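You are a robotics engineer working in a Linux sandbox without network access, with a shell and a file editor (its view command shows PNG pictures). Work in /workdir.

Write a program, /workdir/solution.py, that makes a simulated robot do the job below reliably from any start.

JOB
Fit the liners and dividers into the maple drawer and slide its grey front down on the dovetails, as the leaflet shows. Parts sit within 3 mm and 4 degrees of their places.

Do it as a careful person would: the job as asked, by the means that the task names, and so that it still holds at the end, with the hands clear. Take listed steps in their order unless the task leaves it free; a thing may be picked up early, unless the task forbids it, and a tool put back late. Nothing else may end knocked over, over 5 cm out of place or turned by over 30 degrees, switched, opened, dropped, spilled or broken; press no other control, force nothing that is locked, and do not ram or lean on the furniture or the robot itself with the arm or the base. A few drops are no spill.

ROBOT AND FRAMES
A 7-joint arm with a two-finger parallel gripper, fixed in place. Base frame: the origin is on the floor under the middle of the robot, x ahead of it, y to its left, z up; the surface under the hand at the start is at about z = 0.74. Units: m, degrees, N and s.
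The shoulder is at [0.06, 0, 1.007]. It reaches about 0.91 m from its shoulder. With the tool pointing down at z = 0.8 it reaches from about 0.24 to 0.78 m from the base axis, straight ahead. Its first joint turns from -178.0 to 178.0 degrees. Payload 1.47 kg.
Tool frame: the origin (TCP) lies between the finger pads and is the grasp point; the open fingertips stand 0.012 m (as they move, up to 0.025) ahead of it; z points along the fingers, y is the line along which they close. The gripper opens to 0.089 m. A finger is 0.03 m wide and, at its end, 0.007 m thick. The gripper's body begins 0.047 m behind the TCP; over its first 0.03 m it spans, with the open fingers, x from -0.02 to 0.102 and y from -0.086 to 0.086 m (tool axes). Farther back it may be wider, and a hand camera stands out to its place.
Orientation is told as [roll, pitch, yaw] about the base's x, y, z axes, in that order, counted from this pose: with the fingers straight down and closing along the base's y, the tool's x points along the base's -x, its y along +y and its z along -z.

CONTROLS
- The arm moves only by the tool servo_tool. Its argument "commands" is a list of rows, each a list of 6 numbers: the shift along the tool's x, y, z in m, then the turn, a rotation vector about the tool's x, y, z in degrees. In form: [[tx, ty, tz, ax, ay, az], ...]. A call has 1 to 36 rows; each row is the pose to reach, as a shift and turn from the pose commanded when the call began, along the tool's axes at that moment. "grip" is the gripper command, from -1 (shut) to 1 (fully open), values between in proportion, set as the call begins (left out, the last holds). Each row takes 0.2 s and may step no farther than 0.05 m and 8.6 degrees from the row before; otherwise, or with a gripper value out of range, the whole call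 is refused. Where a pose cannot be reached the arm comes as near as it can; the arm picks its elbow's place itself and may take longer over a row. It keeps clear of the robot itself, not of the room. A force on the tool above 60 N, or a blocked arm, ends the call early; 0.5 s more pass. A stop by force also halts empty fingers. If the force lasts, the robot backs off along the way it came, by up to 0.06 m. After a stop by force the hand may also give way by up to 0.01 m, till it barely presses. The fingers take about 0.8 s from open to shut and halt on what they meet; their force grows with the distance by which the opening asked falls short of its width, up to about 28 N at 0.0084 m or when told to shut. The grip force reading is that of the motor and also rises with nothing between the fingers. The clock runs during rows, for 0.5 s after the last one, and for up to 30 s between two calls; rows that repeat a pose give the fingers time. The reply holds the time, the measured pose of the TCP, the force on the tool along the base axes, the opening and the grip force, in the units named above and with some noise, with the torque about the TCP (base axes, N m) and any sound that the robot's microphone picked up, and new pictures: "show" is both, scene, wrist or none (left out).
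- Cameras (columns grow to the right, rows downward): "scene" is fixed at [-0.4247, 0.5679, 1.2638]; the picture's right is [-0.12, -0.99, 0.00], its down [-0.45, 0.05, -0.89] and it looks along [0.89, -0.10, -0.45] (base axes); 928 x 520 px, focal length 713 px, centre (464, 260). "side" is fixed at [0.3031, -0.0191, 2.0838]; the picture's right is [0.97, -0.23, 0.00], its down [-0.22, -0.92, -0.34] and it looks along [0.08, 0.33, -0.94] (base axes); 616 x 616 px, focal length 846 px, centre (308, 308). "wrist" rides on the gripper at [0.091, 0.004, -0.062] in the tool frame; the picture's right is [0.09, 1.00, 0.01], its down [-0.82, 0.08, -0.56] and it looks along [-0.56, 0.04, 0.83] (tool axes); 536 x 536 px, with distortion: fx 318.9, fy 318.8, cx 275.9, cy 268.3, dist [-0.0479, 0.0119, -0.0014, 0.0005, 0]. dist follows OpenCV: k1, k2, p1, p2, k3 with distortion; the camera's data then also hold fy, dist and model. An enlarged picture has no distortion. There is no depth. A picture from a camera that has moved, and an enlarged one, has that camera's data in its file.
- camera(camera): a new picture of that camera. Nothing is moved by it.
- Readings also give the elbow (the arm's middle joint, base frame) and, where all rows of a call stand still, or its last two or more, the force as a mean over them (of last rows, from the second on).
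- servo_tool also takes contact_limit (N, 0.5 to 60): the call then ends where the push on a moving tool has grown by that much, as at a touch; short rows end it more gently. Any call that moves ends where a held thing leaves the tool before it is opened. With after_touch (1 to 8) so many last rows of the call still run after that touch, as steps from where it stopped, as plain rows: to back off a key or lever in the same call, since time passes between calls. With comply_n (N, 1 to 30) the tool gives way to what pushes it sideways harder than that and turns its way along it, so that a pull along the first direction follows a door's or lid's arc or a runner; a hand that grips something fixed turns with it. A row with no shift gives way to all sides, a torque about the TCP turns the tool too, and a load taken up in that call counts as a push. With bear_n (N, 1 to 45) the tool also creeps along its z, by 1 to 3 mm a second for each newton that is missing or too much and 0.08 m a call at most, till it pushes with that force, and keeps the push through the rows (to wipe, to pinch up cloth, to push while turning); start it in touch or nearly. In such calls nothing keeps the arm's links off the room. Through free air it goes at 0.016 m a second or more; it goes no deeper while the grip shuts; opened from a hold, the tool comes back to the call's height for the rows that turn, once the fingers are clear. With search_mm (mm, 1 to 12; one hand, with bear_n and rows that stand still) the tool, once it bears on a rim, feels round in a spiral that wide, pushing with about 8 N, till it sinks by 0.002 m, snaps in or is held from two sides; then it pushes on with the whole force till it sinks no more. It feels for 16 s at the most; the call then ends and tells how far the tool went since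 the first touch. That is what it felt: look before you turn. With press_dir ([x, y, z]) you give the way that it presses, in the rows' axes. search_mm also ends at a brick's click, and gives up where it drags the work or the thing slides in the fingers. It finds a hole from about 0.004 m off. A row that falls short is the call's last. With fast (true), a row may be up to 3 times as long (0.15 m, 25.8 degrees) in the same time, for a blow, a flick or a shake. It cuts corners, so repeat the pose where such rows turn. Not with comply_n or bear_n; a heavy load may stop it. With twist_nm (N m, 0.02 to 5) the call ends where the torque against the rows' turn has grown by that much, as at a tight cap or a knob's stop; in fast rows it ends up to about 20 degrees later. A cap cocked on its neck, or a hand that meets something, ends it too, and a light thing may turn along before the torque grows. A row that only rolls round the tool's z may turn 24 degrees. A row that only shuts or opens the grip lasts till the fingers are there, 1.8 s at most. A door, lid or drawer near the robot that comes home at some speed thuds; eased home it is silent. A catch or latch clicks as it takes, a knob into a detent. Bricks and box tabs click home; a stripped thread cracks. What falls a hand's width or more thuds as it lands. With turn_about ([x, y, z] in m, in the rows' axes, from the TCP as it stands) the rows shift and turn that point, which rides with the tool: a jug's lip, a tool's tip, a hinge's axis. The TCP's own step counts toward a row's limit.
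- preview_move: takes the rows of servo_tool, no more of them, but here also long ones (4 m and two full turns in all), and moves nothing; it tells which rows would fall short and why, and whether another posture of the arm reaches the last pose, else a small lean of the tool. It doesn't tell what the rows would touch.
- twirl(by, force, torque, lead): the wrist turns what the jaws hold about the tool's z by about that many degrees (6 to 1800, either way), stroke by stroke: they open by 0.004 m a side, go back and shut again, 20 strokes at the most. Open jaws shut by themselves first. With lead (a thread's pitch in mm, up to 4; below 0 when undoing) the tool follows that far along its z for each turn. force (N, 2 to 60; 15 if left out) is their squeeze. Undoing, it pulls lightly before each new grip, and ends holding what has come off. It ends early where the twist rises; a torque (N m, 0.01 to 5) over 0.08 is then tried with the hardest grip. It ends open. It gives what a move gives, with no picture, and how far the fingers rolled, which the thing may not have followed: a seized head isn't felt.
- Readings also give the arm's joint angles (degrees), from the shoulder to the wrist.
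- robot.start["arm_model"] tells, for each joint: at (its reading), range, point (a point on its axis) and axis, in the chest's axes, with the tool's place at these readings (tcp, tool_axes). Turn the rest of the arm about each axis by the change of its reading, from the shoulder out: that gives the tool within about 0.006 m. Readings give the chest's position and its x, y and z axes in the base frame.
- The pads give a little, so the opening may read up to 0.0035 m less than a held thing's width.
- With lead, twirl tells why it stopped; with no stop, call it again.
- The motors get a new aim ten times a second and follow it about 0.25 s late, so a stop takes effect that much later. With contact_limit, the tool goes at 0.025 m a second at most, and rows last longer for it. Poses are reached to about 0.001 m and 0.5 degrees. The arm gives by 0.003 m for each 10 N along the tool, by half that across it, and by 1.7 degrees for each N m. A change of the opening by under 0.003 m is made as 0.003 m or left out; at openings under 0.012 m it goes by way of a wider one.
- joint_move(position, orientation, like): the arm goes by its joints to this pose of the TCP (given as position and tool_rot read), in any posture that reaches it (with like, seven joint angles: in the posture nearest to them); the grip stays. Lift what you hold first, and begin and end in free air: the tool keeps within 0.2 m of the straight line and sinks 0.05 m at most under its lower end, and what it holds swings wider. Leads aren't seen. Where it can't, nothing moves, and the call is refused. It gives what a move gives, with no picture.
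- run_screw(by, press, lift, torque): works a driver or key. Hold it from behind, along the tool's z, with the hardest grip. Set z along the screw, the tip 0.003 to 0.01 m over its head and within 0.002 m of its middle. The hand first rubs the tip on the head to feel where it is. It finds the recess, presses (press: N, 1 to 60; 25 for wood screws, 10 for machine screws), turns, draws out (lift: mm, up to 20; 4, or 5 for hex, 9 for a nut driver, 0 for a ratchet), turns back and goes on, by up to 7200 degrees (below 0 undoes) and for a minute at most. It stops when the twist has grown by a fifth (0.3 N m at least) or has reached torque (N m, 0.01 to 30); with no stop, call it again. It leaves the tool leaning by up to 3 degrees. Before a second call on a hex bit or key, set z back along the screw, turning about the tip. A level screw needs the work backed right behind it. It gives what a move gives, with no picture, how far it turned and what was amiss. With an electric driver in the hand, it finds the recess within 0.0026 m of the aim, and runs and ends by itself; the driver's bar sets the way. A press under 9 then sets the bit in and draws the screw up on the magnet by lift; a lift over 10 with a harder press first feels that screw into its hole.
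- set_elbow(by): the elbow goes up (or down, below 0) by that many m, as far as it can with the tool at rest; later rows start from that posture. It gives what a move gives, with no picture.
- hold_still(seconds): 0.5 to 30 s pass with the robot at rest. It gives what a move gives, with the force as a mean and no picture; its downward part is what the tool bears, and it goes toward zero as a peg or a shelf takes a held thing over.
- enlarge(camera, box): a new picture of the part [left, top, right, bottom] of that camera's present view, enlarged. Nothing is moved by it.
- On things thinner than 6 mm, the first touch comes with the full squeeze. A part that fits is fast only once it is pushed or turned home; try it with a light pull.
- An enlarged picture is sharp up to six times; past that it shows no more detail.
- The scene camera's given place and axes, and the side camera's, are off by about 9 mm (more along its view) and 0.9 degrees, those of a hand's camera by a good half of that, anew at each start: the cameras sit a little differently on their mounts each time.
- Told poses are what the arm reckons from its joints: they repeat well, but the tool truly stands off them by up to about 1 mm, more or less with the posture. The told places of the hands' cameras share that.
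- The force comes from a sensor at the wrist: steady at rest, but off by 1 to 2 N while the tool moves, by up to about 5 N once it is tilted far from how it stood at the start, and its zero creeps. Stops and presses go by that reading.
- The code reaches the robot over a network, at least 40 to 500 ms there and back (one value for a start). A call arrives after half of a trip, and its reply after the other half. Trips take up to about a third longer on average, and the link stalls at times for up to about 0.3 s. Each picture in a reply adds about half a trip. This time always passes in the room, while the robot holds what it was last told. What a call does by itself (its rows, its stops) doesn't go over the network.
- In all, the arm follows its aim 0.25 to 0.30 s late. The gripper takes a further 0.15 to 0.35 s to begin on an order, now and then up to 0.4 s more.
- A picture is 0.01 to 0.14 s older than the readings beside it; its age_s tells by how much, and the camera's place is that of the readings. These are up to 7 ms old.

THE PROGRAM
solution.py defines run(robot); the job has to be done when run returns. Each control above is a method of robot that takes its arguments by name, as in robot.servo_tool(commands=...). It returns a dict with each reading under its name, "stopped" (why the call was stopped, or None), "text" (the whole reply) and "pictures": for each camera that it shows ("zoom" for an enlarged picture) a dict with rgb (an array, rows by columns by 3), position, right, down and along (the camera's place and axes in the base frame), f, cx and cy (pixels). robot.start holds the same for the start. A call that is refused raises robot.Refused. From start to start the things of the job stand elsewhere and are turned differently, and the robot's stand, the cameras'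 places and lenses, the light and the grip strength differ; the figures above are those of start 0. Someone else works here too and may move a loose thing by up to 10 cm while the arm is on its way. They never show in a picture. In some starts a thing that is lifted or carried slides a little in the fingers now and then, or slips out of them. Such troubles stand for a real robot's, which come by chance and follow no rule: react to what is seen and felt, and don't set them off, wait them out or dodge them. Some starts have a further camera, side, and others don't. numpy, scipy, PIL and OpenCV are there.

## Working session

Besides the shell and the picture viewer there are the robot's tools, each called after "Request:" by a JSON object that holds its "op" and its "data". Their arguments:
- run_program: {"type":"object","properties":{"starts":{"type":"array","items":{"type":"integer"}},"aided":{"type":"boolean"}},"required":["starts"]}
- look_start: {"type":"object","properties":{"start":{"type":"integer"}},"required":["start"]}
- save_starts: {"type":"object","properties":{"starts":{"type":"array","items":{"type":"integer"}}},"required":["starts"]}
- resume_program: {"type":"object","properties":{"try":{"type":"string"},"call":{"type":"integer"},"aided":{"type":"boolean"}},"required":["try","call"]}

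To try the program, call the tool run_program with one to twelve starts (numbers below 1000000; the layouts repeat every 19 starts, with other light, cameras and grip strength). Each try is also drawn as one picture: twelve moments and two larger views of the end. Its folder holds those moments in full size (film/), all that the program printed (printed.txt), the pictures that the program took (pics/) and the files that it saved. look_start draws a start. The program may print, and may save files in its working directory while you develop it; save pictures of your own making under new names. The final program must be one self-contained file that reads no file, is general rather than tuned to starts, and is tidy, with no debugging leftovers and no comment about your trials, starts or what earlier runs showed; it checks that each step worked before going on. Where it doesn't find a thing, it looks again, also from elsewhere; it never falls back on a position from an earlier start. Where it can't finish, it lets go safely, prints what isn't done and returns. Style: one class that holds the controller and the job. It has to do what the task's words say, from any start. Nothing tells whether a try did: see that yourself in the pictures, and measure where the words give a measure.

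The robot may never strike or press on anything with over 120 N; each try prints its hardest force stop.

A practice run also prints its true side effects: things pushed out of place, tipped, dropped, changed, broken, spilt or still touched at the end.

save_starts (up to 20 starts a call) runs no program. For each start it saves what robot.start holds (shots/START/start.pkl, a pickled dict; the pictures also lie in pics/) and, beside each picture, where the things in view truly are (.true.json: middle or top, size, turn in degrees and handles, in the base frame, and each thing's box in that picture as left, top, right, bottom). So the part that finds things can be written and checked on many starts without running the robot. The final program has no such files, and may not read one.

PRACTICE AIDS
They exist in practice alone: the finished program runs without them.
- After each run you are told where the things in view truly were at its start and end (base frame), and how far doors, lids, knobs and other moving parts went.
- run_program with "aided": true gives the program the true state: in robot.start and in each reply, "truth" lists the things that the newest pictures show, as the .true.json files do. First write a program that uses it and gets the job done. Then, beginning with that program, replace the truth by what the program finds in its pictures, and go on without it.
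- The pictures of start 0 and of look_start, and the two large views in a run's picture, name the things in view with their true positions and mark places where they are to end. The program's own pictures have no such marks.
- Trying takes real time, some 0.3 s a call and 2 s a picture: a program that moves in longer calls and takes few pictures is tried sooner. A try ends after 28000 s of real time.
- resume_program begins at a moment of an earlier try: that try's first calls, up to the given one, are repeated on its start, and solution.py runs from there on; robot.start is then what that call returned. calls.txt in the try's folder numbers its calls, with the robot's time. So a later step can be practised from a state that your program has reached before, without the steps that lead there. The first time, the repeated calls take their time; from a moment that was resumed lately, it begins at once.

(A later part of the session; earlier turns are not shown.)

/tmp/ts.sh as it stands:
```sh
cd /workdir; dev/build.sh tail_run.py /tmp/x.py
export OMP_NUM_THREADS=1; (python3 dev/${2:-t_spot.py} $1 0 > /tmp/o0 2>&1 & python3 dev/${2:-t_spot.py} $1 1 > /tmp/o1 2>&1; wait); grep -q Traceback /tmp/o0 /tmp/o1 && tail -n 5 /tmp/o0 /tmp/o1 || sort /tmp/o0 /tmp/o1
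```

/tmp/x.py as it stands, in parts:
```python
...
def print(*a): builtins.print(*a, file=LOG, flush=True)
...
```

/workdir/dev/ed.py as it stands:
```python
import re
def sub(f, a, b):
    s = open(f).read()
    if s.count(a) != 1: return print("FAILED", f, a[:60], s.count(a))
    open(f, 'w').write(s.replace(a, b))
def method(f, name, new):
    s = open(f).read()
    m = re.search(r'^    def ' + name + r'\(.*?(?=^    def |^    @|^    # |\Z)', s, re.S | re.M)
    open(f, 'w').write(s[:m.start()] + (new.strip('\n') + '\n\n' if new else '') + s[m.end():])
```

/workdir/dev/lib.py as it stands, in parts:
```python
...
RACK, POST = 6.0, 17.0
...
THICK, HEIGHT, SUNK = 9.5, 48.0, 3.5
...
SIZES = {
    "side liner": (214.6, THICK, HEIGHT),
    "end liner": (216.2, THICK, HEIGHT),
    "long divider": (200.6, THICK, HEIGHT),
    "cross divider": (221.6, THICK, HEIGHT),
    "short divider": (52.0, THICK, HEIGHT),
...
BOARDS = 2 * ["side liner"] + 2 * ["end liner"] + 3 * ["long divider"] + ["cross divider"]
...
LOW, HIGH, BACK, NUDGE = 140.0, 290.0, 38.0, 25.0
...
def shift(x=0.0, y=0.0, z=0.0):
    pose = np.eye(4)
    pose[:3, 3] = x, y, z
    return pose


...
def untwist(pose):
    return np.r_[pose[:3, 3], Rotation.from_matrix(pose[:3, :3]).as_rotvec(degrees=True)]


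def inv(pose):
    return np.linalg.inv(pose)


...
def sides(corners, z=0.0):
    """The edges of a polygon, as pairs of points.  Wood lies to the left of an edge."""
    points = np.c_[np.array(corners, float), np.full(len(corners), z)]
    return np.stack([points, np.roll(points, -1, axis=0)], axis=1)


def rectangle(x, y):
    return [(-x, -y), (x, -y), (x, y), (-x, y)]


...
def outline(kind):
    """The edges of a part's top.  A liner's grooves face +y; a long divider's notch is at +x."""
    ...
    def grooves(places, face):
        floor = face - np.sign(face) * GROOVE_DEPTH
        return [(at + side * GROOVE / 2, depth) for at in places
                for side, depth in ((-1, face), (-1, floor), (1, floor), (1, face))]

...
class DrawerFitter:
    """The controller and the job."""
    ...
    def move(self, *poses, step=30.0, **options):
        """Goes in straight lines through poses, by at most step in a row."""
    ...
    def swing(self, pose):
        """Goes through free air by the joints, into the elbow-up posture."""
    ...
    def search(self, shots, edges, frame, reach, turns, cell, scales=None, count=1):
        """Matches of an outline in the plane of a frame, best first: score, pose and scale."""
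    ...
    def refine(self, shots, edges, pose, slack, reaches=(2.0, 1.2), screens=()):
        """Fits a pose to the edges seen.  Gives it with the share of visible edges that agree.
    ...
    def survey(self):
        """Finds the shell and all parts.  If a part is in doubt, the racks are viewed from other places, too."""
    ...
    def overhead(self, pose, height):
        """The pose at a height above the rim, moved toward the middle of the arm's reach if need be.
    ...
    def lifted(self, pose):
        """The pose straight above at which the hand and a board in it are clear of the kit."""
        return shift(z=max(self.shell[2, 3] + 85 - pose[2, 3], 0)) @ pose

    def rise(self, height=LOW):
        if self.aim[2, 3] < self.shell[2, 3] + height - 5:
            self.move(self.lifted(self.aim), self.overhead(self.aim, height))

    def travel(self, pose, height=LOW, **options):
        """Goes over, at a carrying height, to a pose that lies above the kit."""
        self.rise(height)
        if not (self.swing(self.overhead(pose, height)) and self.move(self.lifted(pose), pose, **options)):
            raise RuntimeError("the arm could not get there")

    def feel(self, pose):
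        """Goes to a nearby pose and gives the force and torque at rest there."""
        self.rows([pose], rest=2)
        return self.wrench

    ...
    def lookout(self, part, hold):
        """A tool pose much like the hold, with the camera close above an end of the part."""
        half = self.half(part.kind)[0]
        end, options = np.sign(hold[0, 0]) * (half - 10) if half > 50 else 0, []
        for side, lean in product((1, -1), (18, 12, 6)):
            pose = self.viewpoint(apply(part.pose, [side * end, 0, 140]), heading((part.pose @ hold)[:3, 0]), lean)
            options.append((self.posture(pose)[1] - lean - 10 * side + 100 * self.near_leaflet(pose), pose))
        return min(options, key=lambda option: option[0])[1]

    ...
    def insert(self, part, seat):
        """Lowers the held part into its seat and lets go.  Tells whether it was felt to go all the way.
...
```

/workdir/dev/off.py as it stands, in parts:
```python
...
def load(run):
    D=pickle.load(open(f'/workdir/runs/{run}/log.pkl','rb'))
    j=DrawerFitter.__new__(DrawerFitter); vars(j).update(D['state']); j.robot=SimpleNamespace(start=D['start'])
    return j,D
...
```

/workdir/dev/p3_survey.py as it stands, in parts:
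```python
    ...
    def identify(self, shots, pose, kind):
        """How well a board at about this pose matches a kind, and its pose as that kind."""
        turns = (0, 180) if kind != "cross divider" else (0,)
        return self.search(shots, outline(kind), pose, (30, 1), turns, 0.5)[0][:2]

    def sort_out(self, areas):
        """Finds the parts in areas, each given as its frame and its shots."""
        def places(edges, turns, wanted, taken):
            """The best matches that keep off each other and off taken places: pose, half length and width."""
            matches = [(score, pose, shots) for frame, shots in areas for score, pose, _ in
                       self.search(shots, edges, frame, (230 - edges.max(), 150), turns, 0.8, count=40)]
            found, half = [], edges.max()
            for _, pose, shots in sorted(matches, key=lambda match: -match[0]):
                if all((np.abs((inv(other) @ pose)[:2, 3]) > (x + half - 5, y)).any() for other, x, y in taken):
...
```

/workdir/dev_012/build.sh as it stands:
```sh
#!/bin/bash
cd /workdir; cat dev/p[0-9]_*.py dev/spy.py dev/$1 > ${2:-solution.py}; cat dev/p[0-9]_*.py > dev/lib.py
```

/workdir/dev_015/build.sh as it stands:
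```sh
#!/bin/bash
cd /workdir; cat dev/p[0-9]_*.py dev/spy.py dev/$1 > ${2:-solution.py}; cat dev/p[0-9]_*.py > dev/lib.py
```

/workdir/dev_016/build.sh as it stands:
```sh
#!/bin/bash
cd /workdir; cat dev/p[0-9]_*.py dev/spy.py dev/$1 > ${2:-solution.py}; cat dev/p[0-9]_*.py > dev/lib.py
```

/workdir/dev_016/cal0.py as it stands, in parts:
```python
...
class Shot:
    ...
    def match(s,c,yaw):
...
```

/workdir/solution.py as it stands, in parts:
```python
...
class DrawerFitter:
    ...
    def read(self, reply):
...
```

```bash
cd /workdir/dev && cat > /tmp/e1.py <<'E'
from ed import *
sub('p4_job.py','- lean - 10 * side +','- lean / 2 - 5 * side +')
method('p4_job.py','travel','''    def travel(self, pose, height=LOW, **options):
        """Goes over, at a carrying height, to a pose that lies above the kit, or nearly there."""
        self.rise(height)
        if self.swing(self.overhead(pose, height)):
            if not (self.move(self.lifted(pose), pose, **options) or self.reply["stopped"]):
                self.move(pose)
            if not self.reply["stopped"] and np.linalg.norm((self.aim - pose)[:3, 3]) < 20:
                return
        raise RuntimeError("the arm could not get there")
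''')
E
PYTHONPATH=. python3 /tmp/e1.py; cat > t_replay.py <<'E'
import sys,os,re; sys.path.insert(0,'/workdir/dev')
from off import *
import lib
class Replay:
    class Refused(Exception): pass
    def __init__(s,run): s.f=open(f'/workdir/runs/{run}/log.pkl','rb'); s.start=pickle.load(s.f); s.n=0; s.truth={}
    def __getattr__(s,n):
        def f(**k):
            t,c,kk,r,st=pickle.load(s.f); s.n+=1
            if c!=n or 'survey' not in t: raise StopIteration
            if r is None: raise s.Refused()
            for x in r.get('truth',[]): s.truth[(x['name'],round(x['centre'][0],2),round(x['centre'][1],2))]=x
            return r
        return f
runs=sorted(d.split('/')[-1] for d in glob.glob('/workdir/runs/*') if re.search(sys.argv[1],d))
for run in runs[int(sys.argv[2])::2]:
    W=[]; lib.print=lambda *a: W.append(a); R=Replay(run); j=DrawerFitter(R); t0=time.time(); note=''
    try: j.survey()
    except StopIteration: note='SECOND LOOK'
    err=[min(np.linalg.norm(np.array(t['centre'][:2])*1000-p.pose[:2,3]) for t in R.truth.values() if p.kind in t['name']) for p in j.parts]
    print(run,'err %.1f'%max(err[:-1]),'front %.1f'%err[-1],'agree %.2f'%min(p.agree for p in j.parts),'shorts',[float(w[-1]) for w in W if w[:2]==('  part','short divider')],note,'%.0fs'%(time.time()-t0),flush=True)
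E
time bash /tmp/ts.sh '01[67]_' t_replay.py
```

```text
016_start0 err 1.8 front 12.9 agree 0.99 shorts [1.0, 1.0, 1.0, 1.0, 0.7, 0.71, 0.6]  30s
016_start1 err 0.9 front 12.7 agree 0.96 shorts [0.96, 1.0, 1.0, 1.0, 0.71, 0.7, 0.53]  29s
016_start12 err 0.9 front 14.0 agree 0.98 shorts [1.0, 1.0, 1.0, 0.99, 0.58, 0.55, 0.69]  29s
016_start13 err 1.3 front 13.2 agree 0.97 shorts [1.0, 0.97, 1.0, 1.0, 0.6, 0.67, 0.45]  29s
016_start14 err 0.9 front 13.3 agree 0.91 shorts [1.0, 1.0, 1.0, 1.0, 0.87, 0.53, 0.58]  28s
016_start15 err 1.2 front 14.7 agree 0.99 shorts [1.0, 1.0, 1.0, 1.0, 0.81, 0.8, 0.81]  29s
016_start16 err 1.2 front 14.2 agree 0.94 shorts [1.0, 1.0, 0.94, 1.0, 0.71, 0.6, 0.41]  28s
016_start17 err 746.9 front 13.6 agree 0.97 shorts [0.99, 1.0, 1.0, 1.0, 1.0, 0.94, 0.68]  30s
016_start2 err 0.8 front 13.4 agree 0.98 shorts [1.0, 1.0, 0.99, 1.0, 0.82, 0.55, 0.6]  28s
016_start3 err 1.9 front 13.7 agree 0.94 shorts [0.98, 0.96, 0.98, 0.94, 0.83, 0.75, 0.5]  29s
016_start4 err 1.1 front 13.3 agree 0.96 shorts [0.99, 1.0, 0.99, 1.0, 0.79, 0.81, 0.84]  29s
016_start5 err 1.3 front 13.8 agree 0.90 shorts [1.0, 0.99, 1.0, 1.0, 0.56, 0.74, 0.84]  28s
017_start0 err 1.9 front 13.3 agree 0.98 shorts [1.0, 1.0, 0.99, 1.0, 0.6, 0.46, 0.73]  29s
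017_start13 err 1.3 front 13.1 agree 0.98 shorts [1.0, 0.99, 1.0, 0.99, 0.67, 0.7, 0.76]  29s
017_start18 err 1.4 front 12.8 agree 0.93 shorts [1.0, 1.0, 1.0, 1.0, 0.45, 0.55, 0.52]  29s
017_start31 err 0.7 front 13.4 agree 0.98 shorts [1.0, 1.0, 1.0, 1.0, 0.86, 0.75, 0.53]  29s
017_start32 err 748.3 front 13.8 agree 0.97 shorts [1.0, 0.96, 0.97, 0.98, 0.57, 0.67, 1.0]  29s
017_start33 err 1.2 front 13.0 agree 0.92 shorts [1.0, 1.0, 1.0, 1.0, 0.64, 0.44, 0.35]  29s
017_start34 err 1.7 front 13.2 agree 0.98 shorts [1.0, 1.0, 0.99, 1.0, 0.65, 0.53, 0.5]  27s
017_start35 err 2.0 front 13.0 agree 0.96 shorts [1.0, 1.0, 0.98, 1.0, 0.73, 0.57, 0.59]  29s
017_start36 err 0.9 front 13.3 agree 0.95 shorts [1.0, 1.0, 1.0, 0.98, 0.76, 0.62, 0.63]  28s
017_start37 err 1.1 front 13.4 agree 0.97 shorts [1.0, 1.0, 0.99, 1.0, 0.95, 0.71, 0.53]  29s
017_start38 err 1.2 front 13.8 agree 0.90 shorts [1.0, 0.9, 1.0, 1.0, 0.77, 0.65, 0.67]  29s
017_start7 err 0.9 front 13.0 agree 0.99 shorts [0.99, 1.0, 1.0, 1.0, 0.5, 0.91, 0.53]  29s
real	5m47.619s
user	10m2.672s
sys	1m20.200s
```

```bash
cd /workdir/dev && cat > /tmp/e1.py <<'E'
from ed import *
method('p3_survey.py','sort_out','''    def matches_apart(self, areas, edges, turns, count, taken):
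        """The best matches (score, pose, shots) off each other and off taken places (pose, half length, gap)."""
        half, found = edges.max(), []
        matches = [(score, pose, shots) for frame, shots in areas for score, pose, _ in
                   self.search(shots, edges, frame, (230 - half, 150), turns, 0.8, count=40)]
        for score, pose, shots in sorted(matches, key=lambda match: -match[0]):
            if all((np.abs((inv(other) @ pose)[:2, 3]) > (x + half - 5, y)).any() for other, x, y in taken):
                found.append((score, pose, shots))
                taken = taken + [(pose, half, 18)]
                if len(found) == count:
                    return found
        raise LookupError("not all of the parts were found")

    def find_front(self, areas):
        top = (SIZES["front"][2] - HEIGHT) * self.scale
        matches = [(*self.search(shots, outline("front"), frame @ shift(z=top - lower), (130, 150),
                                 np.arange(-3, 3.1, 0.5), 1.2)[0][:2], shots)
                   for frame, shots in areas for lower in (0, RACK)]
        return "front", *max(matches, key=lambda match: match[0])[1:]

    def find_boards(self, areas, taken):
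        """Finds the liners and the longer dividers, and tells them apart by their grooves."""
        bar, named, table = sides(rectangle(100, THICK / 2))[::2], [], []
        for _, pose, shots in self.matches_apart(areas, bar, np.arange(-2, 2.1, 0.5), len(BOARDS) + 4, taken):
            pose = self.refine(shots, bar, pose, (0, 2, 1, 0, 0, 1))[0]
            options = {kind: self.identify(shots, pose, kind) for kind in set(BOARDS)}
            best = max(options, key=lambda kind: options[kind][0])
            agree = self.refine(shots, outline(best), options[best][1], (2, 2, 2, 0, 0, 2))[1]
            named.append([(kind, options[kind][1], shots) for kind in BOARDS])
            table.append([options[kind][0] + agree for kind in BOARDS])
        print('table', np.max(table, 1).round(2))  # DBG
        return [named[row][column] for row, column in zip(*linear_sum_assignment(table, maximize=True))]

    def find_shorts(self, areas, taken):
        """Finds the short dividers, preferring matches that stand in one row."""
        matches = self.matches_apart(areas, outline("short divider"), np.arange(-4, 4.1, 2), 8, taken)

        def merit(four):
            across = [(inv(self.bench) @ pose)[1, 3] for _, pose, _ in four]
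            return sum(match[0] for match in four) - 0.2 * (np.abs(across - np.median(across)) > 10).sum()
        print('shorts', np.round([m[0] for m in matches], 2), np.round(sorted(merit(f) for f in combinations(matches, 4))[-2:], 2))  # DBG
        return [("short divider", *match[1:]) for match in max(combinations(matches, 4), key=merit)]

    def sort_out(self, areas):
        """Finds the parts in areas, each given as its frame and its shots.  The front comes last."""
        front = self.find_front(areas)
        boards = self.find_boards(areas, [(front[1], 100, 36)])
        shorts = self.find_shorts(areas, [(front[1], 100, 45)] + [(pose, 100, 18) for _, pose, _ in boards])
        parts = []
        for kind, pose, shots in boards + shorts + [front]:
            pose, agree = self.refine(shots, outline(kind), pose, (2, 2, 2, 0, 0, 2), (3.0, 2.0, 1.2))
            print('  part', kind, untwist(inv(self.bench) @ pose)[[0, 1, 2, 5]], round(agree, 2))  # DBG
            parts.append(SimpleNamespace(kind=kind, pose=pose, home=pose, ways=(0,), astray=agree < 0.8,
                                         step=None, planned=None, seat=None, in_place=False))
        return parts
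''')
sub('t_replay.py',"min(p.agree for p in j.parts),'shorts',[float(w[-1]) for w in W if w[:2]==('  part','short divider')]","min(w[-1] for w in W if w[0]=='  part'),*[x for w in W if w[0]=='shorts' for x in w[1:]],*[np.sort(w[1])[3:5] for w in W if w[0]=='table']")
E
PYTHONPATH=. python3 /tmp/e1.py; time bash /tmp/ts.sh '01[67]_' t_replay.py
```

```text
016_start0 err 1.8 front 12.9 agree 0.99 [0.76 0.64 0.62 0.55 0.43 0.39 0.38 0.35] [2.25 2.58] [1.26 1.61]  29s
016_start1 err 0.9 front 12.7 agree 0.96 [0.78 0.71 0.63 0.58 0.42 0.34 0.33 0.31] [2.34 2.7 ] [1.33 1.63]  28s
016_start12 err 0.9 front 14.0 agree 0.98 [0.74 0.7  0.61 0.55 0.36 0.33 0.33 0.32] [2.21 2.6 ] [1.41 1.62]  28s
016_start13 err 1.3 front 13.2 agree 0.97 [0.76 0.71 0.63 0.58 0.4  0.32 0.32 0.3 ] [2.29 2.67] [1.34 1.63]  28s
016_start14 err 0.9 front 13.3 agree 0.91 [0.77 0.65 0.56 0.54 0.43 0.42 0.39 0.38] [2.21 2.52] [1.31 1.64]  27s
016_start15 err 1.2 front 14.7 agree 0.99 [0.75 0.69 0.63 0.54 0.41 0.37 0.35 0.34] [2.28 2.61] [1.45 1.64]  28s
016_start16 err 1.2 front 14.2 agree 0.94 [0.76 0.7  0.57 0.56 0.4  0.37 0.31 0.31] [2.23 2.59] [1.37 1.63]  28s
016_start17 err 0.8 front 13.6 agree 0.97 [0.77 0.68 0.61 0.6  0.48 0.46 0.41 0.38] [2.33 2.65] [1.42 1.59]  29s
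016_start2 err 0.8 front 13.4 agree 0.98 [0.76 0.7  0.64 0.53 0.41 0.36 0.35 0.34] [2.31 2.63] [1.34 1.57]  27s
016_start3 err 1.9 front 13.7 agree 0.94 [0.69 0.66 0.64 0.63 0.44 0.43 0.36 0.35] [2.22 2.62] [1.34 1.52]  28s
016_start4 err 1.1 front 13.3 agree 0.96 [0.79 0.74 0.63 0.6  0.43 0.42 0.38 0.37] [2.39 2.77] [1.42 1.62]  28s
016_start5 err 1.3 front 13.8 agree 0.90 [0.75 0.67 0.61 0.5  0.43 0.43 0.39 0.37] [2.25 2.52] [1.31 1.52]  28s
017_start0 err 1.9 front 13.3 agree 0.98 [0.77 0.65 0.63 0.54 0.38 0.38 0.35 0.34] [2.22 2.58] [1.31 1.58]  29s
017_start13 err 1.3 front 13.1 agree 0.98 [0.75 0.72 0.66 0.57 0.35 0.31 0.31 0.3 ] [2.29 2.7 ] [1.41 1.63]  28s
017_start18 err 1.4 front 12.8 agree 0.93 [0.76 0.69 0.6  0.52 0.41 0.38 0.34 0.34] [2.27 2.58] [1.28 1.54]  27s
017_start31 err 0.7 front 13.4 agree 0.98 [0.79 0.73 0.66 0.57 0.45 0.4  0.38 0.35] [2.43 2.76] [1.42 1.58]  28s
017_start32 err 0.9 front 13.8 agree 0.96 [0.73 0.68 0.65 0.55 0.35 0.35 0.33 0.31] [2.21 2.6 ] [1.45 1.6 ]  29s
017_start33 err 1.2 front 13.0 agree 0.92 [0.78 0.69 0.6  0.54 0.39 0.37 0.36 0.36] [2.26 2.62] [1.37 1.66]  29s
017_start34 err 1.7 front 13.2 agree 0.98 [0.75 0.66 0.62 0.55 0.48 0.37 0.34 0.3 ] [2.31 2.58] [1.44 1.64]  29s
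017_start35 err 2.0 front 13.0 agree 0.96 [0.73 0.68 0.57 0.52 0.4  0.4  0.35 0.33] [2.18 2.49] [1.37 1.6 ]  30s
017_start36 err 0.9 front 13.3 agree 0.95 [0.77 0.63 0.6  0.58 0.44 0.41 0.37 0.35] [2.24 2.57] [1.3  1.55]  29s
017_start37 err 1.1 front 13.4 agree 0.97 [0.73 0.68 0.63 0.56 0.45 0.41 0.4  0.33] [2.29 2.6 ] [1.2  1.53]  30s
017_start38 err 1.2 front 13.8 agree 0.90 [0.72 0.63 0.61 0.56 0.42 0.42 0.39 0.35] [2.19 2.52] [1.35 1.56]  30s
017_start7 err 0.9 front 13.0 agree 0.99 [0.77 0.7  0.64 0.52 0.43 0.42 0.4  0.39] [2.34 2.64] [1.35 1.59]  30s
real	5m44.129s
user	9m57.441s
sys	1m21.810s
```

```bash
cd /workdir/dev && ./build.sh tail_drop.py && python3 -c "import ast;ast.parse(open('/workdir/solution.py').read())" && rm -rf ../dev_018 && mkdir ../dev_018 && cp p[0-9]_*.py ../dev_018/
```

```text
(no output)
```

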